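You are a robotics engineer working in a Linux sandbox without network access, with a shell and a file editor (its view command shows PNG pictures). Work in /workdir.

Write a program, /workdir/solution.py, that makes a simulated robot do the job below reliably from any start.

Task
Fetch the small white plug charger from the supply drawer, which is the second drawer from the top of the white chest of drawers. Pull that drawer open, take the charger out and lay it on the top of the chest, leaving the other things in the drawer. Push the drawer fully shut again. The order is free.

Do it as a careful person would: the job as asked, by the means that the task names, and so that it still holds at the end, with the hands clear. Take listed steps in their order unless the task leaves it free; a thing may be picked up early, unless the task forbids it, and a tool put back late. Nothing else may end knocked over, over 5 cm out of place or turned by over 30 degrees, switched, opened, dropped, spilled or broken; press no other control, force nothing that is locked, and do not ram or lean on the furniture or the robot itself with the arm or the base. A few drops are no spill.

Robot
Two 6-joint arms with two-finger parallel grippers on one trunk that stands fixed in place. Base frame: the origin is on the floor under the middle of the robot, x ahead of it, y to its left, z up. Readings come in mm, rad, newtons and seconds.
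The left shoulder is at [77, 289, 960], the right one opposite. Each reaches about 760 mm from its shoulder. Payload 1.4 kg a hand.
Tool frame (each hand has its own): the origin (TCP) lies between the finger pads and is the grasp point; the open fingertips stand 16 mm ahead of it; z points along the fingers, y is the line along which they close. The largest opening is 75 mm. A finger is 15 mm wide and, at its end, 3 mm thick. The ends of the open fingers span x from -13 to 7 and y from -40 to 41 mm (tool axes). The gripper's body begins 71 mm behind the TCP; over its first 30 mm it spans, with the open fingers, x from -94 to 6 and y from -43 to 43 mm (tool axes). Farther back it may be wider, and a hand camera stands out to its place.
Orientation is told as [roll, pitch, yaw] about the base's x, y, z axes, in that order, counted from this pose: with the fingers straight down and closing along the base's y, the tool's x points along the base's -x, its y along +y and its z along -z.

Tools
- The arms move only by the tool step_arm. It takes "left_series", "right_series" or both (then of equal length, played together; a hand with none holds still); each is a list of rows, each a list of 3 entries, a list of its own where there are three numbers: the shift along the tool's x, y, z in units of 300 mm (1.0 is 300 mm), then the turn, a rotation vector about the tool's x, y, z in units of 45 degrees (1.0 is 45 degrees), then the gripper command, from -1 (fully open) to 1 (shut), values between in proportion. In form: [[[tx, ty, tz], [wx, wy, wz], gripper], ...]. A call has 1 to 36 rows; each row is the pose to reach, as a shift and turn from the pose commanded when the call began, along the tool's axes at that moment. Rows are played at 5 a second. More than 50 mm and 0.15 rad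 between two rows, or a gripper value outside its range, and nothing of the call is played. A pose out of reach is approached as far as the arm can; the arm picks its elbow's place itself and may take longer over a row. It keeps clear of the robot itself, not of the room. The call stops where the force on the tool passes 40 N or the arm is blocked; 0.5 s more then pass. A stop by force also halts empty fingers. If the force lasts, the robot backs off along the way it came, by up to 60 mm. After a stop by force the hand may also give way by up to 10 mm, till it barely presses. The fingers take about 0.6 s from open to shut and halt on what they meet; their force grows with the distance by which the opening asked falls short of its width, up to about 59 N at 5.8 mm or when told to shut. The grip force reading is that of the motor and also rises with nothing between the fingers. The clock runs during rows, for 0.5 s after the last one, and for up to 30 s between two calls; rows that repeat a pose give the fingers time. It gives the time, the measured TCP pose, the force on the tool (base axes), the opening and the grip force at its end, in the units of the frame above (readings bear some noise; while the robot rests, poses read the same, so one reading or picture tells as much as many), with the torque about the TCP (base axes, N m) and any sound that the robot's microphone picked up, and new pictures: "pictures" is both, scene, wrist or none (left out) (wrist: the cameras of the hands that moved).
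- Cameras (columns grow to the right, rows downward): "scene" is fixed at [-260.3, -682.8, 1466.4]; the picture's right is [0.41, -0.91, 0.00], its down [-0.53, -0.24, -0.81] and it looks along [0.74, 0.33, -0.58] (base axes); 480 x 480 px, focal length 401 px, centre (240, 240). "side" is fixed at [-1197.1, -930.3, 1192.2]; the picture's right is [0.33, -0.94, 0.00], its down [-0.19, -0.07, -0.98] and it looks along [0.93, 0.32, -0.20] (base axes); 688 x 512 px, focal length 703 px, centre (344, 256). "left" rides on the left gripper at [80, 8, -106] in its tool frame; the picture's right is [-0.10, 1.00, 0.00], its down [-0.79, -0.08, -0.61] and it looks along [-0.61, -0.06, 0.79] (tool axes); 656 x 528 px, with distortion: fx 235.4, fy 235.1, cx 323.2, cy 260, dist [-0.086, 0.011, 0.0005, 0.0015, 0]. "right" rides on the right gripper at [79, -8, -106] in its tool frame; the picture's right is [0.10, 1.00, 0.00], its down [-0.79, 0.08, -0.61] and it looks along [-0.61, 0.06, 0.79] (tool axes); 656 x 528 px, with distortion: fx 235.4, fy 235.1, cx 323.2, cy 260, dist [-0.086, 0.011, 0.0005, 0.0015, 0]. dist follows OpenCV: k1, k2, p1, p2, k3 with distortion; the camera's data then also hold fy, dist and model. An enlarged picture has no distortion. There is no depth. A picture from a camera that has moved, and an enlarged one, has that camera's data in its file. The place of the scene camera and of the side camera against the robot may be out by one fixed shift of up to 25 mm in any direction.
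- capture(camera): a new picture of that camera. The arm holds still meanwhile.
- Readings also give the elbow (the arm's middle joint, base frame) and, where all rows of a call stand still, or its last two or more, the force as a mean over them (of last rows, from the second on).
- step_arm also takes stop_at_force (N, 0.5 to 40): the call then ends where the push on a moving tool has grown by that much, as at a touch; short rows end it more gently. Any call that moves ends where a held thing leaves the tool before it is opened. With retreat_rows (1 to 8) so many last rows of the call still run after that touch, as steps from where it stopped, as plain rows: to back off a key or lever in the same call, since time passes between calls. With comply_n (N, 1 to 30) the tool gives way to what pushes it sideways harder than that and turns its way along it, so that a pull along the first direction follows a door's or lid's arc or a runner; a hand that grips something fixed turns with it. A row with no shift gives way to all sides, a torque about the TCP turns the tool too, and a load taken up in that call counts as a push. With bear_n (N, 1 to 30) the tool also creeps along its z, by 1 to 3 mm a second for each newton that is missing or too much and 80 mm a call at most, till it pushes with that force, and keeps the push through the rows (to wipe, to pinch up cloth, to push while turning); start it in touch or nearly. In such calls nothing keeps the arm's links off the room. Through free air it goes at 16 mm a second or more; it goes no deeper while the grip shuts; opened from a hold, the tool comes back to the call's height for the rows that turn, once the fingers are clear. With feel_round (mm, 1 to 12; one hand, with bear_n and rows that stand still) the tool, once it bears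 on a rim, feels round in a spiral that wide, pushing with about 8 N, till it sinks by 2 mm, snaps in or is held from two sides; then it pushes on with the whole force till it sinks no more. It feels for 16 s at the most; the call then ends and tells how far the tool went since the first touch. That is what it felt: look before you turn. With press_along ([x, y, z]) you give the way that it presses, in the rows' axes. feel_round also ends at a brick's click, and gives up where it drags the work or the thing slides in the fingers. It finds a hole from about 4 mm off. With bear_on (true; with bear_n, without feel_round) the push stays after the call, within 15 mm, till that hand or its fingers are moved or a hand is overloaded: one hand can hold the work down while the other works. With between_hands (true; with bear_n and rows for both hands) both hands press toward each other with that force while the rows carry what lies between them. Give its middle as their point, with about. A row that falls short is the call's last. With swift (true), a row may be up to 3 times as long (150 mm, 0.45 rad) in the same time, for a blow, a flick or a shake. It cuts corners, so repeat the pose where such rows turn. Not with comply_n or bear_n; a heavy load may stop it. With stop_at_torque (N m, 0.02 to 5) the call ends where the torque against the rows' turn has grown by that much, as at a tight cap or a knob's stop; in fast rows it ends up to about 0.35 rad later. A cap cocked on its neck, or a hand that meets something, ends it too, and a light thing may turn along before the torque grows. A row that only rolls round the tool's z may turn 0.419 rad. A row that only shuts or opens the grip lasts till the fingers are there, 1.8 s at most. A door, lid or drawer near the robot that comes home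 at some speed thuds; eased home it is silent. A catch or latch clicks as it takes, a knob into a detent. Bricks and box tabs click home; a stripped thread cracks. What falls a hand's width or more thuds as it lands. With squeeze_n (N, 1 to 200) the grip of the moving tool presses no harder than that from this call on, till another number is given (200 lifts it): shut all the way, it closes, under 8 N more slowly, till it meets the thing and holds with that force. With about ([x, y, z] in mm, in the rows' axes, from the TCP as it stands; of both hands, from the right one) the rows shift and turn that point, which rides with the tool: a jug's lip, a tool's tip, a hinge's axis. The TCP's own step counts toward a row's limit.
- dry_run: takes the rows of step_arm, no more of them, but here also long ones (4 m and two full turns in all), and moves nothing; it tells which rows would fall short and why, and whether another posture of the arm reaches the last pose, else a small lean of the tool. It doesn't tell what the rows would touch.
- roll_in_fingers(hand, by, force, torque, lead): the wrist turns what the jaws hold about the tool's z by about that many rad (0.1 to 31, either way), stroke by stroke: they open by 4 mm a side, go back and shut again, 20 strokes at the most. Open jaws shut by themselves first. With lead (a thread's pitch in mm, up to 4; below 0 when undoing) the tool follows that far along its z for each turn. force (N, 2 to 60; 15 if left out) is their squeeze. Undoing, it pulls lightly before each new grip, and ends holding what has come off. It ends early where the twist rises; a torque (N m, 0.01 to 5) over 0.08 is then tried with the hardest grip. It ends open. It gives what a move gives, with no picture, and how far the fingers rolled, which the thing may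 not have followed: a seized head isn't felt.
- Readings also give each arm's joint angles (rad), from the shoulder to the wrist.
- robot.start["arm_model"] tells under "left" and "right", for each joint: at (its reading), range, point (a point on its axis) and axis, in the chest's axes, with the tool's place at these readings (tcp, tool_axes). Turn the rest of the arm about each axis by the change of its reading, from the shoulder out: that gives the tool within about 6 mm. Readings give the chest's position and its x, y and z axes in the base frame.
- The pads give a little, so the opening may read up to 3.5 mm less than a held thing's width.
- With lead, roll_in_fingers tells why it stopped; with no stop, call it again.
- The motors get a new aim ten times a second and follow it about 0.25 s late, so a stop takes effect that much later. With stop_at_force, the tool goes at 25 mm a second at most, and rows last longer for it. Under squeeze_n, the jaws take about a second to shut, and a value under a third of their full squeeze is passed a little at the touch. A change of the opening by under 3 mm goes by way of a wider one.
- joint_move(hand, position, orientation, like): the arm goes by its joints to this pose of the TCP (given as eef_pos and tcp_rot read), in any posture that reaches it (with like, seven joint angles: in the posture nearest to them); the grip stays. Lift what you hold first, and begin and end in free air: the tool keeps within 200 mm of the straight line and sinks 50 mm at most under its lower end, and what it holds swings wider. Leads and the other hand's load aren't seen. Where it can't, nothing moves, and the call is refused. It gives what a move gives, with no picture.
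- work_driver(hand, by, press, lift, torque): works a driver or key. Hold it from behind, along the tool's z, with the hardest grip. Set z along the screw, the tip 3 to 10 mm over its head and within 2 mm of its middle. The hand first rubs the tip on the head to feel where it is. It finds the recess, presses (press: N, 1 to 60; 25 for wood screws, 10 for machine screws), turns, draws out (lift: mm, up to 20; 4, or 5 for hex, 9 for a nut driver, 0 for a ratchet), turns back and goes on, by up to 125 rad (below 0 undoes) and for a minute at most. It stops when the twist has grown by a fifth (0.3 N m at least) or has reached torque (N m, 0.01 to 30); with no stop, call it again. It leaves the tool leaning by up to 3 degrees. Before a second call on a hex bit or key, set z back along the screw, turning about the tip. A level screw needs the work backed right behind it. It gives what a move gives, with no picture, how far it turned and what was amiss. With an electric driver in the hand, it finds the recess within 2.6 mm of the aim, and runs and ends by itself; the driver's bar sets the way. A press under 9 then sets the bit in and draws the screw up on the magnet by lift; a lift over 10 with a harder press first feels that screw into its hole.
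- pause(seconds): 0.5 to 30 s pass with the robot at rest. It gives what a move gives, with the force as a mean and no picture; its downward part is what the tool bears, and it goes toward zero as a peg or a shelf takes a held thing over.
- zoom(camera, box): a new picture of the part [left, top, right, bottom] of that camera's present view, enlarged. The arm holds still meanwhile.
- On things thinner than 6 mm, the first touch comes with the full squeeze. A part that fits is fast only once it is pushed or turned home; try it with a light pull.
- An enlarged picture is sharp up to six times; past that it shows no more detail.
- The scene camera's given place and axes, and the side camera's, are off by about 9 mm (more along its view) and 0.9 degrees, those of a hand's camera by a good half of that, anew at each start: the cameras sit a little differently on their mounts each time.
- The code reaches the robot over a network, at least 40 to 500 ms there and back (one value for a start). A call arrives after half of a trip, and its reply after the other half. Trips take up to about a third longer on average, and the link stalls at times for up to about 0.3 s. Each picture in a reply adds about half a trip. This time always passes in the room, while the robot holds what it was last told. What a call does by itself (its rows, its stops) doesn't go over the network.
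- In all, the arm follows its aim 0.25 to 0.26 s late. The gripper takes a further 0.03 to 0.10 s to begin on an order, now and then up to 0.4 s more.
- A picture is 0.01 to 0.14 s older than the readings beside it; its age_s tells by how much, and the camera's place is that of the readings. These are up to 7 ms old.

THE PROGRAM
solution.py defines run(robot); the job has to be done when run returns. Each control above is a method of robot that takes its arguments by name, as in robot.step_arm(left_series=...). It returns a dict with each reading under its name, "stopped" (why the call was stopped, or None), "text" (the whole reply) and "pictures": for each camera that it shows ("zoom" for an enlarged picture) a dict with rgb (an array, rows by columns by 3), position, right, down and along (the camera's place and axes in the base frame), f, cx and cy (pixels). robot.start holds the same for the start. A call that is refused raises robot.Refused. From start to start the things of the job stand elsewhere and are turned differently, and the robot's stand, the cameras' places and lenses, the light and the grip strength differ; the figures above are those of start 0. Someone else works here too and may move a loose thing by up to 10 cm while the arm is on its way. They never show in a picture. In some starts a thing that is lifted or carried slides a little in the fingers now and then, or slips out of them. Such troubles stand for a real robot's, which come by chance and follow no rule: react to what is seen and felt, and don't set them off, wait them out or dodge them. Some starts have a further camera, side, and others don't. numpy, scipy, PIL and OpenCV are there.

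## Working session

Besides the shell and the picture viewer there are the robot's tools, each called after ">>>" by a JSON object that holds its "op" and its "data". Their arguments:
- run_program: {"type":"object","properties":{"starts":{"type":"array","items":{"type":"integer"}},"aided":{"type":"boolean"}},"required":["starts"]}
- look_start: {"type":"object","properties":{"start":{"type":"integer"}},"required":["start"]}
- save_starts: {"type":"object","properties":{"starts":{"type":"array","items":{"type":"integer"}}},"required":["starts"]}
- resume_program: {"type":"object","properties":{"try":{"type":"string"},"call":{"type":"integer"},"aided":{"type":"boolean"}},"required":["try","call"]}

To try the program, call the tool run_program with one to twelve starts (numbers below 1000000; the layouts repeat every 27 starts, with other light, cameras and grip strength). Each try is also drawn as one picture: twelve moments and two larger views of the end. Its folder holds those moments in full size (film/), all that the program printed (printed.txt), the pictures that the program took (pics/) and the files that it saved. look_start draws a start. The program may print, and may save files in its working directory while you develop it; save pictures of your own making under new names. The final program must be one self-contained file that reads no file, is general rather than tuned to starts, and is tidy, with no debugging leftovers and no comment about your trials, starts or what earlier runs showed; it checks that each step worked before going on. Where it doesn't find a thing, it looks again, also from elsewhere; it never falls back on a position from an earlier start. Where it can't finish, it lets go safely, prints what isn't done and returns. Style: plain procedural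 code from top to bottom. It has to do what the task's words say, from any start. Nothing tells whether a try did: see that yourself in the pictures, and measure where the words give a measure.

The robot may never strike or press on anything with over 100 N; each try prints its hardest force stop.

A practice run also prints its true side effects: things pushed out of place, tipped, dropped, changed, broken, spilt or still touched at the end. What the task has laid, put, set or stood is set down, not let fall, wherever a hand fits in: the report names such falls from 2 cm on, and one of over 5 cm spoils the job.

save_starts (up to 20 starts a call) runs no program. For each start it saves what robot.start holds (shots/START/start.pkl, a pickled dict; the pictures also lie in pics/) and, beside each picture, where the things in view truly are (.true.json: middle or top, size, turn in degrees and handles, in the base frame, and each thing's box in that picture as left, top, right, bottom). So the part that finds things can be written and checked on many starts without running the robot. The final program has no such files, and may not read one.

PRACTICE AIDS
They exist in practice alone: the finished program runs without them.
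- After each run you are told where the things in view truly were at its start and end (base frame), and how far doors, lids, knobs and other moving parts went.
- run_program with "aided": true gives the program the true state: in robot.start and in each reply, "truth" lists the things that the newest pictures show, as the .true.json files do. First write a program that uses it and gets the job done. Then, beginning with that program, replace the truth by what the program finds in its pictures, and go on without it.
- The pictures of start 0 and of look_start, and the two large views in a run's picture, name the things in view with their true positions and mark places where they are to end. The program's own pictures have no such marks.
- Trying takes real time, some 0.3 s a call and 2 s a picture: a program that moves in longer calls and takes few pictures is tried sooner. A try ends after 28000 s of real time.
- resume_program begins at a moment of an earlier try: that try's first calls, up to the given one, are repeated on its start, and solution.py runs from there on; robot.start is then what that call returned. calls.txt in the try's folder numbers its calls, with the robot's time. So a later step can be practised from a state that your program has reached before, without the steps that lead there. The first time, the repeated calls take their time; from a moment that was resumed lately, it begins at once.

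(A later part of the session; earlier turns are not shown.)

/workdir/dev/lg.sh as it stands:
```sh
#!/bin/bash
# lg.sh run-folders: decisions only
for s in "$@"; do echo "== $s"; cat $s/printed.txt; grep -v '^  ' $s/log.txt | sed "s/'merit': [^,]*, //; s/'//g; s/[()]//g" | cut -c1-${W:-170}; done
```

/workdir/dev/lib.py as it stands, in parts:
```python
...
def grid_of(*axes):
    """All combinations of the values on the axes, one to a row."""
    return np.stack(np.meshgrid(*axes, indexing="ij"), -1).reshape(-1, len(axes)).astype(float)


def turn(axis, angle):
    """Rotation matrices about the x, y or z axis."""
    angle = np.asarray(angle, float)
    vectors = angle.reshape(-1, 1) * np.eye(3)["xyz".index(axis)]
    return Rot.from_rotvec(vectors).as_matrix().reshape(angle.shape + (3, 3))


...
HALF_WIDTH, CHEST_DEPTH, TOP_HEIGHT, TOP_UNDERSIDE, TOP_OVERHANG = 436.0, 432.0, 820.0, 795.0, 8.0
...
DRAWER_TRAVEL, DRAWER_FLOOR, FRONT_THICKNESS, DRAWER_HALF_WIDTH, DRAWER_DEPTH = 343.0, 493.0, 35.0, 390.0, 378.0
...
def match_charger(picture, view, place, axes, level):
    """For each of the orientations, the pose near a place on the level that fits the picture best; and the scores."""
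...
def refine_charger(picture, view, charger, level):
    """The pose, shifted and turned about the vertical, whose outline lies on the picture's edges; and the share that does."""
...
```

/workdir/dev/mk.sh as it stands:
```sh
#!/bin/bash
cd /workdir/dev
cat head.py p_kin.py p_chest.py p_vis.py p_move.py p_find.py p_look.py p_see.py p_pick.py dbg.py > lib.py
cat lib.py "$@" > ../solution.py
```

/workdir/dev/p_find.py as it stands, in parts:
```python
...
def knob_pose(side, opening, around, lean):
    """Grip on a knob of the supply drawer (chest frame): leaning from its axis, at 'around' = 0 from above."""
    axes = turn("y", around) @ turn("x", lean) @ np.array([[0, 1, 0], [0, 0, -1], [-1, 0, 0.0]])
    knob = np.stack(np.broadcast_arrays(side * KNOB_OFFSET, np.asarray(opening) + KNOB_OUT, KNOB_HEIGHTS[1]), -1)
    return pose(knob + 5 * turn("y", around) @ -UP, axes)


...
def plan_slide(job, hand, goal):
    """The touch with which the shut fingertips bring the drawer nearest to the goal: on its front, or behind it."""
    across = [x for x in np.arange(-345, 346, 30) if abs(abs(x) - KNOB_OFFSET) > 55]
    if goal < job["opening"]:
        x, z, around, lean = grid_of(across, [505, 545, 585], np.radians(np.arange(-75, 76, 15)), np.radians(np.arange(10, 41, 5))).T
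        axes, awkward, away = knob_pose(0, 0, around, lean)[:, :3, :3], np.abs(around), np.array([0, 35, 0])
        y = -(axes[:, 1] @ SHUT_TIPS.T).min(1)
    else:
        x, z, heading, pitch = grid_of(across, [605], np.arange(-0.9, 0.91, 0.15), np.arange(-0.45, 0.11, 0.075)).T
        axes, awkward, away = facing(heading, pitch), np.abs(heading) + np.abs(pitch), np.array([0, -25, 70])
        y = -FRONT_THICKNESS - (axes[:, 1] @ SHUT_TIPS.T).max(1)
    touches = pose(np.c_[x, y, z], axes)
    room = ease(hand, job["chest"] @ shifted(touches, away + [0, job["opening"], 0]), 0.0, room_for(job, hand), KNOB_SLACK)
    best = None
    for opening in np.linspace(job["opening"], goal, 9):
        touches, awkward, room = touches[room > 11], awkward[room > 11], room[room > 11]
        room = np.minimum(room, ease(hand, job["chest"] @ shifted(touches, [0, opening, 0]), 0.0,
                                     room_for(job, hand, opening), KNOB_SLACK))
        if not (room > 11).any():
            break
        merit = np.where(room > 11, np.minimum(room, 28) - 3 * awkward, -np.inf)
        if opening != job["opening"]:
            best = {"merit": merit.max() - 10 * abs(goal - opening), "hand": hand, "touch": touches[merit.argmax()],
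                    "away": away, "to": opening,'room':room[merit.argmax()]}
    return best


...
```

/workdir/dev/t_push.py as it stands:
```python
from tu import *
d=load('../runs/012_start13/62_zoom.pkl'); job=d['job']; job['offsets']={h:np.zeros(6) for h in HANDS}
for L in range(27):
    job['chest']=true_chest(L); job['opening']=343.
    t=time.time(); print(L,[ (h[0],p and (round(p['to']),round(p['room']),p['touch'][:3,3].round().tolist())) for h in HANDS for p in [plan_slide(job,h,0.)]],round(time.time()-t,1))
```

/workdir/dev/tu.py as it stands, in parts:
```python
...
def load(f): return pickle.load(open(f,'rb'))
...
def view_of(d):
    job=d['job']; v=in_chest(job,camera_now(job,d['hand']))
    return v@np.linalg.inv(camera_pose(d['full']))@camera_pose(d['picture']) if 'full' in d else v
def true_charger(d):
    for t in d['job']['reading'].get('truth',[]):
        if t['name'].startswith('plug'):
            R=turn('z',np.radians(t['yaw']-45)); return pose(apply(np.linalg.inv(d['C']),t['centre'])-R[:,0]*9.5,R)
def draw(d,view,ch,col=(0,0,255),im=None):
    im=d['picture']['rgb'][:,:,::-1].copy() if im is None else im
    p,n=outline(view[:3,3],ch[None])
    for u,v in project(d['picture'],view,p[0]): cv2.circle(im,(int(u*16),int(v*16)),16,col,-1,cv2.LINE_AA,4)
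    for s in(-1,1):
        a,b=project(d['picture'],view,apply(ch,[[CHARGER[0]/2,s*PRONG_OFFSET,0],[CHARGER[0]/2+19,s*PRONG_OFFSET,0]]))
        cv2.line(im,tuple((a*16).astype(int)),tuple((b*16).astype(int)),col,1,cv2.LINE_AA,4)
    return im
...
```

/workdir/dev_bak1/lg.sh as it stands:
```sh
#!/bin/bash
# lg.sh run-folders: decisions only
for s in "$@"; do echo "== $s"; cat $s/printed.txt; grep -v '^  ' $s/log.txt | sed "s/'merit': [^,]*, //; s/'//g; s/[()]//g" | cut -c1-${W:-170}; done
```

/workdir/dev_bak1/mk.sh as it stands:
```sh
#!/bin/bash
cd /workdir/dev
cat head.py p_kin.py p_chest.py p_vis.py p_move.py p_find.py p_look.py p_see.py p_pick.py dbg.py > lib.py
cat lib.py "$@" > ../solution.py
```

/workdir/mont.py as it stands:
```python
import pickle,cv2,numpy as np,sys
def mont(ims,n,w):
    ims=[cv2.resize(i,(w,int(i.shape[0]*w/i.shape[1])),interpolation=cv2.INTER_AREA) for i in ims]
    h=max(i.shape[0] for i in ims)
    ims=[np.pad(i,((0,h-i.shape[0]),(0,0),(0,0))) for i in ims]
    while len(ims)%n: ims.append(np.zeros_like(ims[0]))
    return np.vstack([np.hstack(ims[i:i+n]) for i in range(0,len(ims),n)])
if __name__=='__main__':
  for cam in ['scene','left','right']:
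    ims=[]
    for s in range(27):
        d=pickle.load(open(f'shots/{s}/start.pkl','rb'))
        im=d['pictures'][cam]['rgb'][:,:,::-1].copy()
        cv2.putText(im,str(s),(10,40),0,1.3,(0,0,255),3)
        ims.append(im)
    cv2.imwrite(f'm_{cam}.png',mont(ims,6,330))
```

```bash
cd /workdir/dev; python - <<'E'
s=open('p_find.py').read()
s=s.replace("np.arange(-345, 346, 30) if abs","np.arange(-375, 376, 30) if abs")
s=s.replace("grid_of(across, [505, 545, 585], np.radians(np.arange(-75, 76, 15)), np.radians(np.arange(10, 41, 5))).T","grid_of(across, [505, 555, 600], np.radians(np.arange(-75, 76, 15)), np.radians(np.arange(10, 51, 5))).T")
s=s.replace("knob_pose(0, 0, around, lean)[:, :3, :3], np.abs(around), np.array([0, 35, 0])","knob_pose(0, 0, around, lean)[:, :3, :3], np.abs(around) + lean, np.array([0, 35, 0])")
s=s.replace("np.minimum(room, 28) - 3 * awkward, -np.inf)\n        if opening","np.minimum(room, 28) - 3 * awkward - np.abs(touches[:, 0, 3]) / 200, -np.inf)\n        if opening")
open('p_find.py','w').write(s)
E
./mk.sh p_main.py; python t_push.py | cut -c1-120
```

```text
0 [('l', (0, 32, [315.0, 18.0, 600.0])), ('r', None)] 0.7
1 [('l', (43, 28, [345.0, 18.0, 600.0])), ('r', None)] 0.5
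2 [('l', (43, 30, [285.0, 18.0, 600.0])), ('r', None)] 0.6
3 [('l', (0, 32, [315.0, 18.0, 600.0])), ('r', None)] 0.6
4 [('l', (43, 30, [285.0, 18.0, 600.0])), ('r', None)] 0.6
5 [('l', (0, 32, [315.0, 18.0, 600.0])), ('r', None)] 0.6
6 [('l', (0, 32, [315.0, 18.0, 600.0])), ('r', None)] 0.6
7 [('l', (0, 32, [315.0, 18.0, 600.0])), ('r', None)] 0.6
8 [('l', (43, 30, [285.0, 18.0, 600.0])), ('r', None)] 0.6
9 [('l', (0, 32, [315.0, 18.0, 600.0])), ('r', None)] 0.6
10 [('l', (0, 21, [285.0, 18.0, 600.0])), ('r', None)] 0.8
11 [('l', (0, 32, [315.0, 18.0, 600.0])), ('r', None)] 0.6
12 [('l', (0, 32, [315.0, 18.0, 600.0])), ('r', None)] 0.6
13 [('l', (86, 29, [375.0, 17.0, 600.0])), ('r', None)] 0.4
14 [('l', (0, 28, [315.0, 18.0, 600.0])), ('r', None)] 0.5
15 [('l', (43, 28, [345.0, 18.0, 600.0])), ('r', None)] 0.5
16 [('l', (43, 30, [285.0, 18.0, 600.0])), ('r', None)] 0.6
17 [('l', (0, 32, [315.0, 18.0, 600.0])), ('r', None)] 0.6
18 [('l', (0, 32, [315.0, 18.0, 600.0])), ('r', None)] 0.6
19 [('l', (0, 32, [315.0, 18.0, 600.0])), ('r', None)] 0.6
20 [('l', (0, 28, [315.0, 18.0, 600.0])), ('r', None)] 0.5
21 [('l', (0, 32, [315.0, 18.0, 600.0])), ('r', None)] 0.6
22 [('l', (0, 32, [315.0, 18.0, 600.0])), ('r', None)] 0.6
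23 [('l', (0, 28, [315.0, 18.0, 600.0])), ('r', None)] 0.5
24 [('l', (0, 32, [315.0, 18.0, 600.0])), ('r', None)] 0.6
25 [('l', (0, 32, [315.0, 18.0, 600.0])), ('r', None)] 0.6
26 [('l', (0, 32, [315.0, 18.0, 600.0])), ('r', None)] 0.6
```

>>> {"op": "run_program", "data": {"starts": [13,6,4,2], "aided": true}}

```text
start 13: the program ran to its end; ended at 294 s after 133 calls; force stops 0; side effects: none; picture: runs/014_start13/film.png
truly, at the start (base frame, mm): second white chest drawer middle [455.0, -526.0, 527.0], slid to 0.0 (shut 0.0, open 343.0); white chest top top [503.0, -574.0, 820.0], turned -135.0 degrees; measuring jug middle [481.0, -538.0, 892.0], turned -115.0 degrees; tea towel middle [256.0, -680.0, 823.0], its own corners [[394.0, -649.0, 821.0], [390.0, -643.0, 823.0], [385.0, -650.0, 824.0], [386.0, -654.0, 825.0]], 27% lying open
truly, at the end (base frame, mm): second white chest drawer middle [455.0, -526.0, 527.0], slid to -0.0 (shut 0.0, open 343.0); plug charger middle [535.0, -351.0, 832.0], turned -39.0 degrees; white chest top top [503.0, -574.0, 820.0], turned -135.0 degrees; measuring jug middle [481.0, -538.0, 892.0], turned -115.0 degrees; tea towel middle [256.0, -680.0, 823.0], its own corners [[394.0, -649.0, 821.0], [390.0, -643.0, 823.0], [385.0, -650.0, 824.0], [386.0, -654.0, 825.0]], 27% lying open; top white chest drawer middle [456.0, -527.0, 696.0], slid to -0.0 (shut 0.0, open 343.0)
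truly, parts that move: second white chest drawer slides from 0 (shut) to 343 (open) mm: 0 at the start, 0 to 343 on the way, -0 at the end; top white chest drawer slides from 0 (shut) to 343 (open) mm: 0 at the start, 0 to 0 on the way, -0 at the end; third white chest drawer slides from 0 (shut) to 343 (open) mm: 0 at the start, 0 to 0 on the way, 0 at the end; bottom white chest drawer slides from 0 (shut) to 343 (open) mm: 0 at the start, 0 to 0 on the way, 0 at the end

start 6: the program ran to its end; ended at 294 s after 136 calls; force stops 0; side effects: none; picture: runs/014_start6/film.png
truly, at the start (base frame, mm): second white chest drawer middle [526.0, -314.0, 527.0], slid to 0.0 (shut 0.0, open 343.0); white chest top top [573.0, -361.0, 820.0], turned -135.0 degrees; measuring jug middle [551.0, -325.0, 892.0], turned -115.0 degrees; tea towel middle [327.0, -467.0, 823.0], its own corners [[465.0, -437.0, 821.0], [461.0, -431.0, 823.0], [456.0, -438.0, 824.0], [457.0, -442.0, 825.0]], 27% lying open; top white chest drawer middle [527.0, -315.0, 696.0], slid to 0.0 (shut 0.0, open 343.0)
truly, at the end (base frame, mm): second white chest drawer middle [526.0, -314.0, 527.0], slid to -0.0 (shut 0.0, open 343.0); plug charger middle [555.0, -145.0, 832.0], turned -156.0 degrees; white chest top top [573.0, -361.0, 820.0], turned -135.0 degrees; tea towel middle [327.0, -467.0, 823.0], its own corners [[465.0, -437.0, 821.0], [461.0, -431.0, 823.0], [456.0, -438.0, 824.0], [457.0, -442.0, 825.0]], 27% lying open; measuring jug middle [551.0, -325.0, 892.0], turned -115.0 degrees
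truly, parts that move: second white chest drawer slides from 0 (shut) to 343 (open) mm: 0 at the start, 0 to 343 on the way, -0 at the end; top white chest drawer slides from 0 (shut) to 343 (open) mm: 0 at the start, 0 to 0 on the way, 0 at the end; third white chest drawer slides from 0 (shut) to 343 (open) mm: 0 at the start, 0 to 0 on the way, 0 at the end; bottom white chest drawer slides from 0 (shut) to 343 (open) mm: 0 at the start, 0 to 0 on the way, 0 at the end

start 4: the program ran to its end; ended at 266 s after 115 calls; force stops 0; side effects: none; picture: runs/014_start4/film.png
truly, at the start (base frame, mm): second white chest drawer middle [561.0, -349.0, 527.0], slid to 0.0 (shut 0.0, open 343.0); measuring jug middle [587.0, -361.0, 892.0], turned -115.0 degrees; tea towel middle [362.0, -503.0, 823.0], its own corners [[501.0, -472.0, 821.0], [497.0, -467.0, 823.0], [491.0, -474.0, 824.0], [492.0, -477.0, 825.0]], 27% lying open; top white chest drawer middle [562.0, -350.0, 696.0], slid to 0.0 (shut 0.0, open 343.0)
truly, at the end (base frame, mm): second white chest drawer middle [561.0, -349.0, 527.0], slid to -0.0 (shut 0.0, open 343.0); plug charger middle [639.0, -160.0, 832.0], turned -10.0 degrees; white chest top top [609.0, -397.0, 820.0], turned -135.0 degrees; tea towel middle [362.0, -503.0, 823.0], its own corners [[501.0, -472.0, 821.0], [497.0, -467.0, 823.0], [491.0, -474.0, 824.0], [492.0, -477.0, 825.0]], 27% lying open; measuring jug middle [587.0, -361.0, 892.0], turned -115.0 degrees; mug middle [445.0, -700.0, 867.0], turned 175.0 degrees
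truly, parts that move: second white chest drawer slides from 0 (shut) to 343 (open) mm: 0 at the start, 0 to 343 on the way, -0 at the end; top white chest drawer slides from 0 (shut) to 343 (open) mm: 0 at the start, 0 to 0 on the way, 0 at the end; third white chest drawer slides from 0 (shut) to 343 (open) mm: 0 at the start, 0 to 0 on the way, 0 at the end; bottom white chest drawer slides from 0 (shut) to 343 (open) mm: 0 at the start, 0 to 0 on the way, 0 at the end

start 2: the program ran to its end; ended at 290 s after 127 calls; force stops 0; side effects: none; picture: runs/014_start2/film.png
truly, at the start (base frame, mm): second white chest drawer middle [561.0, -349.0, 527.0], slid to 0.0 (shut 0.0, open 343.0); white chest top top [609.0, -397.0, 820.0], turned -135.0 degrees; tea towel middle [362.0, -503.0, 823.0], its own corners [[501.0, -472.0, 821.0], [497.0, -467.0, 823.0], [491.0, -474.0, 824.0], [492.0, -477.0, 825.0]], 27% lying open; measuring jug middle [587.0, -361.0, 892.0], turned -115.0 degrees; top white chest drawer middle [562.0, -350.0, 696.0], slid to 0.0 (shut 0.0, open 343.0)
truly, at the end (base frame, mm): second white chest drawer middle [561.0, -349.0, 527.0], slid to -0.0 (shut 0.0, open 343.0); plug charger middle [649.0, -460.0, 505.0], turned 131.0 degrees; white chest top top [609.0, -397.0, 820.0], turned -135.0 degrees; tea towel middle [362.0, -503.0, 823.0], its own corners [[501.0, -472.0, 821.0], [497.0, -467.0, 823.0], [491.0, -474.0, 824.0], [492.0, -477.0, 825.0]], 27% lying open; mug middle [445.0, -700.0, 867.0], turned 175.0 degrees; measuring jug middle [587.0, -361.0, 892.0], turned -115.0 degrees
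truly, parts that move: second white chest drawer slides from 0 (shut) to 343 (open) mm: 0 at the start, 0 to 343 on the way, -0 at the end; top white chest drawer slides from 0 (shut) to 343 (open) mm: 0 at the start, 0 to 0 on the way, 0 at the end; third white chest drawer slides from 0 (shut) to 343 (open) mm: 0 at the start, 0 to 0 on the way, 0 at the end; bottom white chest drawer slides from 0 (shut) to 343 (open) mm: 0 at the start, 0 to 0 on the way, 0 at the end
Not done: the charger is not on the top.
```

```bash
cd /workdir/dev; ./lg.sh ../runs/014_start{13,6,4,2}
```

```text
== ../runs/014_start13
plan {hand: right, side: 1, around: 0.3490658503988659, leans: 0.5934119456780721, 0.6981317007977318, to: 257.25, room: 21.389897536258673}
knob [-3.  0. -3.] 0.93
opening 256.09 248.8
plan {hand: right, away: [  0, -25,  70], to: 343.0, room: 26.51347475661204}
slide felt 359.67 True
opening 343.0 343.0
charger [159.    8.5 508. ] 1.3 [159. ,  11.3, 508.3], -49, 12 [155.1,  10.8, 505. ], -50.0, 0
pick plan {hand: right, grip: [1.0, -0.42, 0.84, 0.1, 4.0, 11.0], easy: 0.0, room: 12.0, beside: 31.62}
drag {hand: right, move: [-45.96, 45.96, -0.0], beside: 17.44, room: 40.84, o: [-0.3, 0.75, -1.8]}
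again 0.97 [156.1,  12.8, 505.1], -50 [155.1,  10.8, 505. ], -50.0, 0
touch -6.12 [160.8,   5.1, 505. ], -50.0, 0
dragged [158.6,   7.2, 505. ], -50.0, 0
charger [163.5   7.  508. ] 1.3 [162.5,   8.2, 508.4], -50, 12 [158.6,   7.2, 505. ], -50.0, 0
pick plan None
drag {hand: right, move: [-70.71, 70.71, -0.0], beside: 4.66, room: 38.4, o: [-0.3, 0.75, -1.8]}
again 0.3 None [209.9,  20.3, 505. ], -47.0, 0
charger [216.  19. 508.] 1.3 [214.6,  20.2, 507. ], -47, 12 [209.9,  20.3, 505. ], -47.0, 0
pick plan {hand: right, grip: [1.0, -0.21, 0.84, 0.0, 4.0, 11.0], easy: 0.0, room: 11.64, beside: 23.41}
drag {hand: right, move: [-96.59, 25.88, -0.0], beside: 3.49, room: 45.53, o: [0.0, 0.6, -1.8]}
again 1.0 [212.7,  21. , 505.7], -46 [209.9,  20.3, 505. ], -47.0, 0
touch -4.37 [212.7,  16.1, 505. ], -47.0, 0
dragged [163.2,  10.4, 505. ], -47.0, 0
charger [130.5  34.  508. ] 1.2 [131.2,  35. , 505.3], -44, 12 [124.7,  38.4, 505. ], -44.0, 0
pick plan {hand: right, grip: [1.0, 0.42, 0.52, -0.3, 4.0, 11.0], easy: 1.0, room: 19.37, beside: 17.22}
again 0.85 [122.7,  40.8, 510. ], -42 [124.7,  38.4, 505. ], -44.0, 0
again 0.9 [122.4,  40.9, 510.2], -41 [124.7,  38.4, 505. ], -44.0, 0
gripped 0.0 [160.5,  36.4, 505. ], 15.0, 0
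charger [163.5  32.5 508. ] 1.3 [164.9,  33.6, 506.2], 15, 12 [160.5,  36.4, 505. ], 15.0, 0
pick plan {hand: right, grip: [1.0, -0.42, 0.52, -0.3, 4.0, 0.0], easy: 1.0, room: 16.64, beside: 1.89}
again 0.9 [159.4,  36.5, 509.9], 16 [160.5,  36.4, 505. ], 15.0, 0
again 0.85 [159.4,  37.2, 509. ], 16 [160.5,  36.4, 505. ], 15.0, 0
gripped 36.3 [163.8,  31.6, 505. ], -3.0, 0
lay [180. -55.   0.  30.] 48.51 {hand: right, tilt: 0.5235987755982988, height: 28.82625787180001, axis: 1}
down at 4.5
[182.5, -68.3, 837. ], -86.0, 16
charger [182. -78. 835.] 1.3 [182.1, -75.8, 832.3], -85, 12 [178.6, -69.1, 832. ], -84.0, 0
plan {hand: left, away: [ 0, 35,  0], to: 85.75, room: 25.49992017964985} [345.  17. 600.]
slide felt 103.43 False
plan {hand: right, away: [ 0, 35,  0], to: 0.0, room: 32.02092910908834} [165.   17.8 505. ]
slide felt 3.86 True
== ../runs/014_start6
plan {hand: left, side: 1, around: 0.3490658503988659, leans: 0.5934119456780721, 0.6457718232379019, to: 343.0, room: 26.95839567510248}
knob [-2.  0. -3.] 1.01
opening 343.0 342.9
charger [ 21.   4. 508.] 1.25 [ 22.1,   6.5, 509.1], 65, 12 [ 20. ,   3.4, 505. ], 65.0, 0
pick plan {hand: right, grip: [1.0, 3.56, 0.84, 0.0, 4.0, 11.0], easy: 0.0, room: 15.18, beside: 45.85}
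drag {hand: right, move: [0.0, 100.0, 0.0], beside: 6.85, room: 36.26, o: [0.0, 0.75, -1.8]}
again 1.0 [ 18.2,   5.5, 507. ], 65 [ 20. ,   3.4, 505. ], 65.0, 0
touch -5.61 [ 21.4,   2. , 505. ], 65.0, 0
dragged [ 24.4,  51.4, 505. ], 66.0, 0
charger [ 22.5  49.  508. ] 1.25 [ 22.1,  48.3, 504.5], 66, 12 [ 24.4,  51.4, 505. ], 66.0, 0
pick plan {hand: left, grip: [1.0, 3.14, 0.52, 0.0, 4.0, 11.0], easy: 1.0, room: 16.84, beside: 8.73}
again 0.47 None [ 24.4,  51.4, 505. ], 66.0, 0
charger [ 27.   50.5 508. ] 1.25 [ 26.8,  52.5, 508.8], 67, 12 [ 24.4,  51.4, 505. ], 66.0, 0
pick plan {hand: left, grip: [1.0, 3.14, 0.52, 0.0, 4.0, 11.0], easy: 1.0, room: 19.62, beside: 8.76}
again 0.42 None [ 24.4,  51.4, 505. ], 66.0, 0
charger [ 22.5  49.  508. ] 1.25 [ 22.3,  47.7, 504.2], 66, 12 [ 24.4,  51.4, 505. ], 66.0, 0
pick plan {hand: right, grip: [1.0, 3.35, 0.52, 0.0, 4.0, 11.0], easy: 1.0, room: 20.7, beside: 5.26}
again 0.38 None [ 24.4,  51.4, 505. ], 66.0, 0
charger [ 25.5  49.  508. ] 1.25 [ 26.6,  50.9, 509.7], 66, 12 [ 24.4,  51.4, 505. ], 66.0, 0
pick plan {hand: right, grip: [1.0, 0.0, -0.42, -0.21, 4.0, 11.0], easy: 1.0, room: 27.75, beside: 5.74}
again 0.95 [ 26.2,  55.6, 504.8], 66 [ 24.4,  51.4, 505. ], 66.0, 0
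again 0.95 [ 24. ,  54.1, 504.6], 67 [ 24.4,  51.4, 505. ], 66.0, 0
gripped 37.0 [ 27.7,  48. , 505. ], 64.0, 0
charger [-15.  107.5 508. ] 1.25 [-13.9, 105.9, 505.4], 99, 12 [-16.7, 107.3, 505. ], 100.0, 180
pick plan {hand: right, grip: [1.0, 3.14, 0.21, 0.0, 4.0, 0.0], easy: 1.0, room: 38.36, beside: 16.45}
again 0.97 [-15.9, 110. , 506.6], 99 [-16.7, 107.3, 505. ], 100.0, 180
again 0.12 None [ 42.,  91., 505.], 100.0, 180
charger [ 45.   89.5 508. ] 1.27 [ 45.1,  93.2, 509.2], 100, 12 [ 42.,  91., 505.], 100.0, 180
pick plan {hand: right, grip: [1.0, 3.14, 0.31, 0.0, 4.0, 0.0], easy: 1.0, room: 33.29, beside: 7.95}
again 0.9 [ 42.7,  92.9, 506.8], 99 [ 42.,  91., 505.], 100.0, 180
again 0.9 [ 42. ,  93.3, 506.3], 100 [ 42.,  91., 505.], 100.0, 180
gripped 35.6 [ 44.1,  91.7, 505. ], 100.0, 180
lay [150.  -55.   68.8  18. ] 27.88 {hand: right, tilt: 0.3141592653589793, height: 20.926909545823435, axis: 1}
down at 7.2
[151. , -51.5, 833. ], 159.0, 175
charger [152. -60. 835.] 1.23 [149.5, -56.3, 835.9], 158, 12 [148.9, -50.8, 832. ], 159.0, 180
plan {hand: left, away: [ 0, 35,  0], to: 0.0, room: 31.765371804359745} [345.   17.9 600. ]
slide felt 18.27 True
plan {hand: left, away: [ 0, 35,  0], to: 0.0, room: 36.776553709153575} [ 15.   17.8 600. ]
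slide felt 4.01 True
== ../runs/014_start4
plan {hand: right, side: 1, around: -0.6981317007977318, leans: 0.5934119456780721, 0.6981317007977318, to: 214.375, room: 21.389897536258673}
knob [-1.  0. -1.] 1.03
opening 209.26 203.0
plan {hand: left, side: 1, around: 0.3490658503988659, leans: 0.5934119456780721, 0.5934119456780721, to: 343.0, room: 32.527007848509015}
knob [ 0.  0. -1.] 1.03
opening 343.0 343.0
charger [136.5  89.5 508. ] 1.3 [135.8,  89.9, 504.8], -81, 12 [139.4,  85.7, 505. ], -82.0, 0
pick plan {hand: right, grip: [1.0, 0.0, 0.42, 0.0, 4.0, 0.0], easy: 1.0, room: 39.92, beside: 13.17}
again 0.97 [139. ,  89.6, 505.1], -81 [139.4,  85.7, 505. ], -82.0, 0
again 0.3 None [139.4,  85.7, 505. ], -82.0, 0
charger [139.5  85.  508. ] 1.3 [139.3,  85.4, 505.3], -82, 12 [139.4,  85.7, 505. ], -82.0, 0
pick plan {hand: right, grip: [1.0, 0.0, 0.42, 0.0, 4.0, 0.0], easy: 1.0, room: 35.91, beside: 12.87}
again 1.0 [138.4,  87.6, 505.7], -81 [139.4,  85.7, 505. ], -82.0, 0
again 0.57 None [139.4,  85.7, 505. ], -82.0, 0
charger [138.   86.5 508. ] 1.3 [138.1,  86. , 505.5], -82, 12 [139.4,  85.7, 505. ], -82.0, 0
pick plan {hand: right, grip: [1.0, 0.0, 0.42, 0.0, 4.0, 0.0], easy: 1.0, room: 37.23, beside: 12.86}
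again 1.0 [138.7,  88.4, 505. ], -81 [139.4,  85.7, 505. ], -82.0, 0
again 0.8 [139.2,  86.7, 504.8], -83 [139.4,  85.7, 505. ], -82.0, 0
gripped 35.4 [140.8,  85.7, 505. ], -82.0, 0
lay [180.  -55.   34.4  36. ] 41.33 {hand: right, tilt: 0.4188790204786391, height: 21.60949010184777, axis: 1}
down at -0.69
[183.3, -60.1, 838. ], -55.0, 13
charger [183.5 -63.  835. ] 1.16 [182.9, -62.6, 831.2], -54, 12 [183.3, -58.7, 832. ], -55.0, 0
plan {hand: left, away: [ 0, 35,  0], to: 42.875, room: 23.8422196383112} [315.   17.9 600. ]
slide felt 48.88 False
plan {hand: right, away: [ 0, 35,  0], to: 0.0, room: 33.325067815130254} [-15.   17.1 555. ]
slide felt 3.64 True
== ../runs/014_start2
Not done: the charger is not on the top.
plan {hand: right, side: 1, around: -0.6981317007977318, leans: 0.5934119456780721, 0.6981317007977318, to: 214.375, room: 19.63726318514734}
knob [ 4.  0. -1.] 1.07
opening 218.19 212.7
plan {hand: left, side: 1, around: 0.5235987755982988, leans: 0.5410520681182421, 0.5410520681182421, to: 343.0, room: 31.201799445104577}
knob [-7.  0. -7.] 1.0
opening 343.0 343.0
charger [-15.   50.5 508. ] 1.3 [-14.6,  49.5, 504.6], 86, 12 [-16.2,  47.8, 505. ], 86.0, 0
pick plan {hand: right, grip: [1.0, 3.14, 0.52, 0.0, 4.0, 11.0], easy: 1.0, room: 26.97, beside: 12.14}
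again 0.4 None [-16.2,  47.8, 505. ], 86.0, 0
charger [-16.5  49.  508. ] 1.3 [-16.7,  48.6, 505.4], 86, 12 [-16.2,  47.8, 505. ], 86.0, 0
pick plan {hand: right, grip: [1.0, 3.14, 0.52, 0.0, 4.0, 11.0], easy: 1.0, room: 25.96, beside: 12.13}
again 0.5 None [-16.2,  47.8, 505. ], 86.0, 0
charger [-18.   47.5 508. ] 1.3 [-16.8,  48.2, 506.1], 86, 12 [-16.2,  47.8, 505. ], 86.0, 0
pick plan {hand: right, grip: [1.0, 3.14, 0.52, 0.0, 4.0, 11.0], easy: 1.0, room: 25.49, beside: 12.03}
again 0.38 None [-16.2,  47.8, 505. ], 86.0, 0
charger [-16.5  49.  508. ] 1.25 [-16.5,  47.8, 504.5], 86, 12 [-16.2,  47.8, 505. ], 86.0, 0
pick plan {hand: right, grip: [1.0, 3.14, 0.52, 0.0, 4.0, 11.0], easy: 1.0, room: 25.26, beside: 12.08}
again 0.42 None [-16.2,  47.8, 505. ], 86.0, 0
charger [-18.   47.5 508. ] 1.27 [-16.7,  48.8, 506.2], 86, 12 [-16.2,  47.8, 505. ], 86.0, 0
pick plan {hand: right, grip: [1.0, 3.14, 0.52, 0.0, 4.0, 11.0], easy: 1.0, room: 25.94, beside: 12.08}
again 0.5 None [-16.2,  47.8, 505. ], 86.0, 0
charger [-18.   47.5 508. ] 1.27 [-16.6,  48.3, 505.3], 86, 12 [-16.2,  47.8, 505. ], 86.0, 0
pick plan {hand: right, grip: [1.0, 3.14, 0.52, 0.0, 4.0, 11.0], easy: 1.0, room: 25.66, beside: 12.07}
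again 0.55 None [-16.2,  47.8, 505. ], 86.0, 0
charger [-16.5  49.  508. ] 1.27 [-16.9,  48.2, 505.9], 86, 12 [-16.2,  47.8, 505. ], 86.0, 0
pick plan {hand: right, grip: [1.0, 3.14, 0.52, 0.0, 4.0, 11.0], easy: 1.0, room: 25.5, beside: 12.06}
again 0.53 None [-16.2,  47.8, 505. ], 86.0, 0
charger [-18.   47.5 508. ] 1.27 [-17.3,  48.6, 506.1], 86, 12 [-16.2,  47.8, 505. ], 86.0, 0
pick plan {hand: right, grip: [1.0, 3.14, 0.52, 0.0, 4.0, 11.0], easy: 1.0, room: 25.85, beside: 8.91}
again 0.5 None [-16.2,  47.8, 505. ], 86.0, 0
charger [-18.  49. 508.] 1.27 [-16.8,  48.6, 506.1], 86, 12 [-16.2,  47.8, 505. ], 86.0, 0
pick plan {hand: right, grip: [1.0, 3.14, 0.52, 0.0, 4.0, 11.0], easy: 1.0, room: 25.79, beside: 12.08}
again 0.42 None [-16.2,  47.8, 505. ], 86.0, 0
charger [-18.   47.5 508. ] 1.3 [-16.8,  48.6, 505.6], 86, 12 [-16.2,  47.8, 505. ], 86.0, 0
pick plan {hand: right, grip: [1.0, 3.14, 0.52, 0.0, 4.0, 11.0], easy: 1.0, room: 25.88, beside: 12.06}
again 0.33 None [-16.2,  47.8, 505. ], 86.0, 0
charger [-18.  49. 508.] 1.27 [-17. ,  48.7, 505.7], 86, 12 [-16.2,  47.8, 505. ], 86.0, 0
pick plan {hand: right, grip: [1.0, 3.14, 0.52, 0.0, 4.0, 11.0], easy: 1.0, room: 26.0, beside: 12.83}
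again 0.5 None [-16.2,  47.8, 505. ], 86.0, 0
charger [-18.   47.5 508. ] 1.3 [-17.1,  48.3, 505.2], 86, 12 [-16.2,  47.8, 505. ], 86.0, 0
pick plan {hand: right, grip: [1.0, 3.14, 0.52, 0.0, 4.0, 11.0], easy: 1.0, room: 25.76, beside: 12.03}
again 0.45 None [-16.2,  47.8, 505. ], 86.0, 0
plan {hand: left, away: [ 0, 35,  0], to: 42.875, room: 26.31689203260163} [315.   17.9 600. ]
slide felt 49.74 False
plan {hand: right, away: [ 0, 35,  0], to: 0.0, room: 36.13870126587894} [-15.   17.5 555. ]
slide felt 2.36 True
```

```bash
cd /workdir/dev; ls ../runs/014_start2 | head -24 | tr '\n' ' '; echo; ls ../runs/014_start4 | tr '\n' ' '; echo; ls ../runs/014_start6 | tr '\n' ' '; echo;  ls ../runs/014_start13 | tr '\n' ' '
cat > t_show.py <<'E'
from tu import *
ims=[]
for f in sys.argv[3:]:
    d=load('../runs/'+f+'.pkl'); d['C']=d['job']['C']; T=true_charger(d); v=view_of(d)
    im=d['picture']['rgb'][:,:,::-1].copy()
    if 'full' in d and T is not None:
        level=TOP_HEIGHT if d['place'][2]>700 else DRAWER_FLOOR
        axes=turn("z", np.radians([-5, 0, 5])) @ T[:3, :3]
        fits=[refine_charger(d['picture'], v, g, level) for g in match_charger(d['picture'], v, d['place'], axes, level)[0]]
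        c,sh=max(fits,key=lambda f:f[1]); im=draw(d,v,c); f+=' %.2f'%sh
    cv2.putText(im,f,(5,22),0,0.7,(0,0,255),2); ims.append(im)
cv2.imwrite('m.png',mont(ims,int(sys.argv[1]),int(sys.argv[2])))
E
```

```text
01_front.pkl 02_front.pkl 03_front.pkl 04_front.pkl 05_front.pkl 06_front.pkl 07_front.pkl 08_knob.pkl 09_atknob.pkl 10_pulled.pkl 11_knob.pkl 12_atknob.pkl 13_pulled.pkl 14_look.pkl 15_zoom.pkl 16_look.pkl 17_zoom.pkl 18_look.pkl 19_zoom.pkl 20_look.pkl 21_zoom.pkl 22_look.pkl 23_zoom.pkl 24_look.pkl 
01_front.pkl 02_front.pkl 03_front.pkl 04_front.pkl 05_front.pkl 06_front.pkl 07_front.pkl 08_knob.pkl 09_atknob.pkl 10_pulled.pkl 11_knob.pkl 12_atknob.pkl 13_pulled.pkl 14_look.pkl 15_zoom.pkl 16_look.pkl 17_zoom.pkl 18_look.pkl 19_zoom.pkl 20_look.pkl 21_zoom.pkl 22_look.pkl 23_zoom.pkl 24_look.pkl 25_zoom.pkl 26_look.pkl 27_zoom.pkl 28_look.pkl 29_zoom.pkl 30_look.pkl 31_zoom.pkl 32_gripped.pkl 33_top.pkl 34_down.pkl 35_look.pkl 36_zoom.pkl calls.txt film film.png log.txt pics printed.txt solution.py 
01_front.pkl 02_front.pkl 03_front.pkl 04_front.pkl 05_front.pkl 06_front.pkl 07_front.pkl 08_knob.pkl 09_atknob.pkl 10_pulled.pkl 11_look.pkl 12_zoom.pkl 13_look.pkl 14_zoom.pkl 15_touch.pkl 16_dragged.pkl 17_look.pkl 18_zoom.pkl 19_look.pkl 20_zoom.pkl 21_look.pkl 22_zoom.pkl 23_look.pkl 24_zoom.pkl 25_look.pkl 26_zoom.pkl 27_look.pkl 28_zoom.pkl 29_look.pkl 30_zoom.pkl 31_look.pkl 32_zoom.pkl 33_look.pkl 34_zoom.pkl 35_gripped.pkl 36_look.pkl 37_zoom.pkl 38_look.pkl 39_zoom.pkl 40_look.pkl 41_zoom.pkl 42_look.pkl 43_zoom.pkl 44_look.pkl 45_zoom.pkl 46_look.pkl 47_zoom.pkl 48_gripped.pkl 49_top.pkl 50_down.pkl 51_look.pkl 52_zoom.pkl calls.txt film film.png log.txt pics printed.txt solution.py 
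01_front.pkl 02_front.pkl 03_front.pkl 04_front.pkl 05_front.pkl 06_front.pkl 07_front.pkl 08_knob.pkl 09_atknob.pkl 10_pulled.pkl 11_look.pkl 12_zoom.pkl 13_look.pkl 14_zoom.pkl 15_touch.pkl 16_dragged.pkl 17_look.pkl 18_zoom.pkl 19_look.pkl 20_zoom.pkl 21_look.pkl 22_zoom.pkl 23_look.pkl 24_zoom.pkl 25_touch.pkl 26_dragged.pkl 27_look.pkl 28_zoom.pkl 29_look.pkl 30_zoom.pkl 31_look.pkl 32_zoom.pkl 33_gripped.pkl 34_look.pkl 35_zoom.pkl 36_look.pkl 37_zoom.pkl 38_look.pkl 39_zoom.pkl 40_gripped.pkl 41_top.pkl 42_down.pkl 43_look.pkl 44_zoom.pkl calls.txt film film.png log.txt pics printed.txt solution.py 
```

```bash
cd /workdir/dev; python t_show.py 4 400 014_start2/{16_look,17_zoom} 014_start4/{18_look,19_zoom} 014_start6/{19_look,20_zoom,35_gripped} 014_start13/{15_touch,16_dragged,25_touch,26_dragged,33_gripped}
```

```text
(no output)
```

View /workdir/dev/m.png

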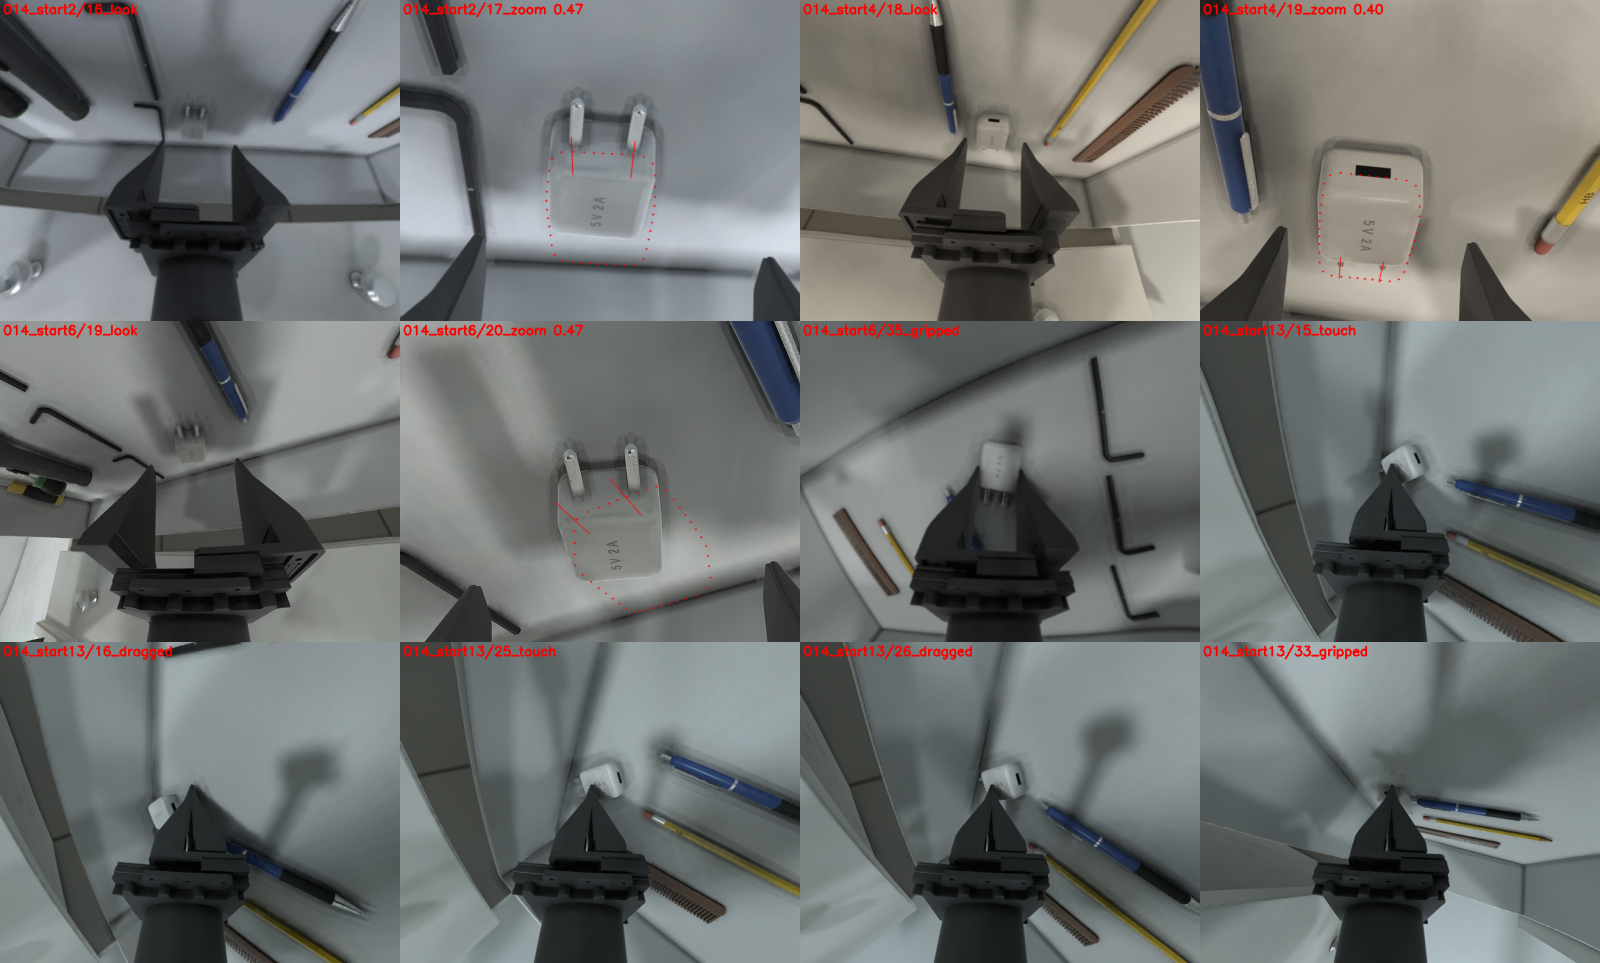

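```bash
cd /workdir/dev; awk '/^drag /{c=1} c&&n++<62' ../runs/014_start13/log.txt | grep -v 'n2[0-9] \|n1[4-9] .*gap 7[45]' | cut -c1-200 | sed "s/[()']//g"; echo; grep -A14 '^drag ' ../runs/014_start6/log.txt | cut -c1-200| sed "s/[()']//g"
```

```text
drag {merit: 20.0, hand: right, move: [-45.96, 45.96, -0.0], beside: 17.44, room: 40.84, o: [-0.3, 0.75, -1.8]}
  r t84.0 n19 [318.2 384.5 848.7] err [ 1.7 -0.6  1. ] 0.9 F [-1.6, -1.5, 4.0] gap 0.3  
  r t88.1 n18 [175.2  31.8 570.2] err [ 5.9  6.1 -0.1] 1.2 F [-1.0, 1.4, 0.5] gap 0.3  
again 0.97 [156.1,  12.8, 505.1], -50 [155.1,  10.8, 505. ], -50.0, 0
  r t89.8 n4 [159.5  18.1 552.7] err [-2.8 -3.2  1.4] 0.5 F [-2.6, 0.2, 4.0] gap 0.3  
  r t90.5 n1 [165.   16.9 552.1] err [ 1.9 -0.1  0.8] 0.2 F [-0.6, 0.3, 3.9] gap 0.3  
  r t92.1 n5 [163.6  18.3 544.6] err [-0.1 -0.1 -0.5] 0.2 F [-1.0, -0.5, 3.4] gap 0.3  
  r t93.7 n5 [166.   17.4 537.1] err [ 2.2  0.9 -0.5] 0.3 F [0.0, 0.9, 1.2] gap 0.3  
  r t95.2 n5 [160.5  20.  530. ] err [-3.5 -1.1 -0.1] 0.2 F [-2.1, -1.6, 3.9] gap 0.3  
  r t96.8 n5 [165.9  14.5 529.2] err [ 4.2 -1.1  6.2] 1.3 F [-1.9, -0.9, 6.6] gap 0.3  
touch -6.12 [160.8,   5.1, 505. ], -50.0, 0
  r t100.4 n15 [121.7  55.8 505.3] err [  4.5  -2.  -23.9] 1.4 F [0.9, -1.5, 5.9] gap 0.3  
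dragged [158.6,   7.2, 505. ], -50.0, 0
  r t101.9 n4 [109.5  64.4 510.1] err [-14.7  -2.8 -15.2] 2.2 F [0.7, -0.1, -3.2] gap 0.3  
  r t103.5 n5 [123.1  71.3 539. ] err [ 0.7  1.3 -1.2] 1.3 F [1.1, 0.3, -3.1] gap 0.3  
charger [163.5   7.  508. ] 1.3 [162.5,   8.2, 508.4], -50, 12 [158.6,   7.2, 505. ], -50.0, 0
pick plan None
drag {merit: 20.0, hand: right, move: [-70.71, 70.71, -0.0], beside: 4.66, room: 38.4, o: [-0.3, 0.75, -1.8]}
again 0.3 None [209.9,  20.3, 505. ], -47.0, 0
charger [216.  19. 508.] 1.3 [214.6,  20.2, 507. ], -47, 12 [209.9,  20.3, 505. ], -47.0, 0
pick plan {merit: 1.43, hand: right, grip: [1.0, -0.21, 0.84, 0.0, 4.0, 11.0], easy: 0.0, room: 11.64, beside: 23.41}
drag {merit: 23.0, hand: right, move: [-96.59, 25.88, -0.0], beside: 3.49, room: 45.53, o: [0.0, 0.6, -1.8]}
again 1.0 [212.7,  21. , 505.7], -46 [209.9,  20.3, 505. ], -47.0, 0
  r t135.9 n5 [215.7  27.4 551.1] err [-1.8 -2.8  0.2] 0.4 F [-4.3, -1.5, 5.2] gap 0.0  
  r t136.7 n1 [219.6  25.9 551.4] err [ 2.1 -1.   0.5] 0.3 F [-2.5, -0.8, 2.4] gap 0.0  
  r t138.2 n5 [218.2  27.3 545. ] err [ 0.1 -1.1  0.6] 0.2 F [-4.3, -1.9, 5.6] gap 0.0  
  r t139.8 n5 [218.8  28.6 538. ] err [-0.4  0.3  0. ] 0.3 F [-3.5, -2.1, 5.8] gap 0.0  
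  r t141.3 n5 [219.2  28.1 531.8] err [0.3 0.2 0.8] 0.4 F [-2.4, -0.2, 4.0] gap 0.0  
  r t142.9 n5 [221.9  24.4 530.6] err [ 4.7 -0.4  5.7] 1.3 F [-2.5, -2.3, 6.6] gap 0.0  
touch -4.37 [212.7,  16.1, 505. ], -47.0, 0
dragged [163.2,  10.4, 505. ], -47.0, 0
  r t149.4 n4 [141.   34.5 529.9] err [-24.3  -9.9 -16.8] 5.0 F [0.4, 1.6, 2.9] gap 0.0  
  r t151.0 n5 [142.2  53.2 540.6] err [-26.1  -6.5 -21.1] 7.0 F [1.6, -0.7, -3.7] gap 0.0  
charger [130.5  34.  508. ] 1.2 [131.2,  35. , 505.3], -44, 12 [124.7,  38.4, 505. ], -44.0, 0
pick plan {merit: 23.71, hand: right, grip: [1.0, 0.42, 0.52, -0.3, 4.0, 11.0], easy: 1.0, room: 19.37, beside: 17.22}
again 0.85 [122.7,  40.8, 510. ], -42 [124.7,  38.4, 505. ], -44.0, 0
  r t168.6 n4 [ 95.5  65.3 554.2] err [-1.3 -0.9 -0.9] 0.2 F [0.8, 0.9, 3.2] gap 56.5  
again 0.9 [122.4,  40.9, 510.2], -41 [124.7,  38.4, 505. ], -44.0, 0
  r t171.2 n9 [110.5  51.  527.9] err [0.7 0.2 0.7] 0.3 F [-0.1, 0.8, 3.1] gap 56.5  
  r t174.0 n4 [110.   51.5 526.9] err [-0.7 -0.  -1. ] 0.3 F [-0.5, 0.9, 1.9] gap 0.0  
gripped 0.0 [160.5,  36.4, 505. ], 15.0, 0
  r t175.8 n4 [110.2  51.6 526.8] err [ 0.   0.2 -0.1] 0.1 F [-0.3, 0.6, 1.1] gap 56.6  
  r t177.8 n7 [ 80.   78.5 581.9] err [-6.7 -1.4 -5. ] 1.1 F [-0.3, 1.5, -3.5] gap 56.6  
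  r t178.7 n1 [ 86.5  74.1 587.6] err [1.  0.2 0.8] 0.3 F [-1.4, -0.5, -5.8] gap 56.6  
charger [163.5  32.5 508. ] 1.3 [164.9,  33.6, 506.2], 15, 12 [160.5,  36.4, 505. ], 15.0, 0
pick plan {merit: 19.21, hand: right, grip: [1.0, -0.42, 0.52, -0.3, 4.0, 0.0], easy: 1.0, room: 16.64, beside: 1.89}
again 0.9 [159.4,  36.5, 509.9], 16 [160.5,  36.4, 505. ], 15.0, 0
  r t197.4 n4 [139.5  49.2 556.8] err [ 0.7 -0.3  1.9] 0.5 F [-1.1, 1.6, 3.0] gap 56.6  
again 0.85 [159.4,  37.2, 509. ], 16 [160.5,  36.4, 505. ], 15.0, 0
  r t200.2 n10 [155.2  38.1 526.7] err [ 1.4 -0.9  0.8] 0.4 F [-0.8, -1.2, 2.1] gap 56.6  
  r t202.2 n4 [155.   38.2 525.8] err [-0.2 -0.1 -0.9] 0.2 F [-0.2, 0.2, 3.7] gap 36.3  
gripped 36.3 [163.8,  31.6, 505. ], -3.0, 0
  r t204.2 n7 [120.1  67.6 576.8] err [-11.2   1.   -8.8] 1.9 F [0.3, 1.3, -3.7] gap 36.3  

drag {merit: 20.0, hand: right, move: [0.0, 100.0, 0.0], beside: 6.85, room: 36.26, o: [0.0, 0.75, -1.8]}
  r t70.7 n21 [ 16.4  26.  569.4] err [-4.1 -3.3 -1.7] 0.7 F [-2.4, -1.0, 3.2] gap 0.1  
again 1.0 [ 18.2,   5.5, 507. ], 65 [ 20. ,   3.4, 505. ], 65.0, 0
  r t72.3 n4 [ 18.9   8.3 551.8] err [ 1.6  0.2 -0.2] 0.4 F [-2.3, -2.0, 4.7] gap 0.1  
  r t73.9 n5 [ 20.8   7.3 545.8] err [3.5 0.8 0.9] 0.6 F [-0.5, 0.1, 2.3] gap 0.1  
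  r t75.4 n5 [ 14.6   8.8 540.1] err [-1.8 -2.6  1.3] 0.6 F [-1.3, 0.0, 1.8] gap 0.1  
  r t77.0 n5 [ 19.    8.4 532.2] err [ 1.6  0.3 -0.9] 0.4 F [-2.8, -2.3, 2.6] gap 0.1  
  r t78.5 n5 [ 20.4   8.1 530.4] err [2.8 1.1 5.2] 0.6 F [-2.2, -2.1, 6.0] gap 0.1  
touch -5.61 [ 21.4,   2. , 505. ], 65.0, 0
  r t83.8 n23 [ 19.  107.8 516.3] err [ -0.8  -1.2 -14.1] 0.4 F [0.8, -0.1, 1.9] gap 0.1  
dragged [ 24.4,  51.4, 505. ], 66.0, 0
  r t85.3 n4 [ 11.4 106.9 529.8] err [-4.6 -6.1 -6.4] 1.1 F [2.4, 2.5, -3.6] gap 0.1  
  r t86.7 n4 [ 17.2 122.6 548.9] err [-1.  -1.5 -2.4] 0.7 F [1.1, 0.8, -2.7] gap 0.1  
  r t93.2 n20 [-128.3  147.5 1028.9] err [ 1.1 -2.1  3.5] 1.3 F [-1.1, -0.6, -1.4] gap 74.9  
  l t99.2 n26 [ 25.1 118.8 778.9] err [ 6.4 -0.7  3.9] 0.6 F [-0.7, 2.9, 0.9] gap 75.0  
```

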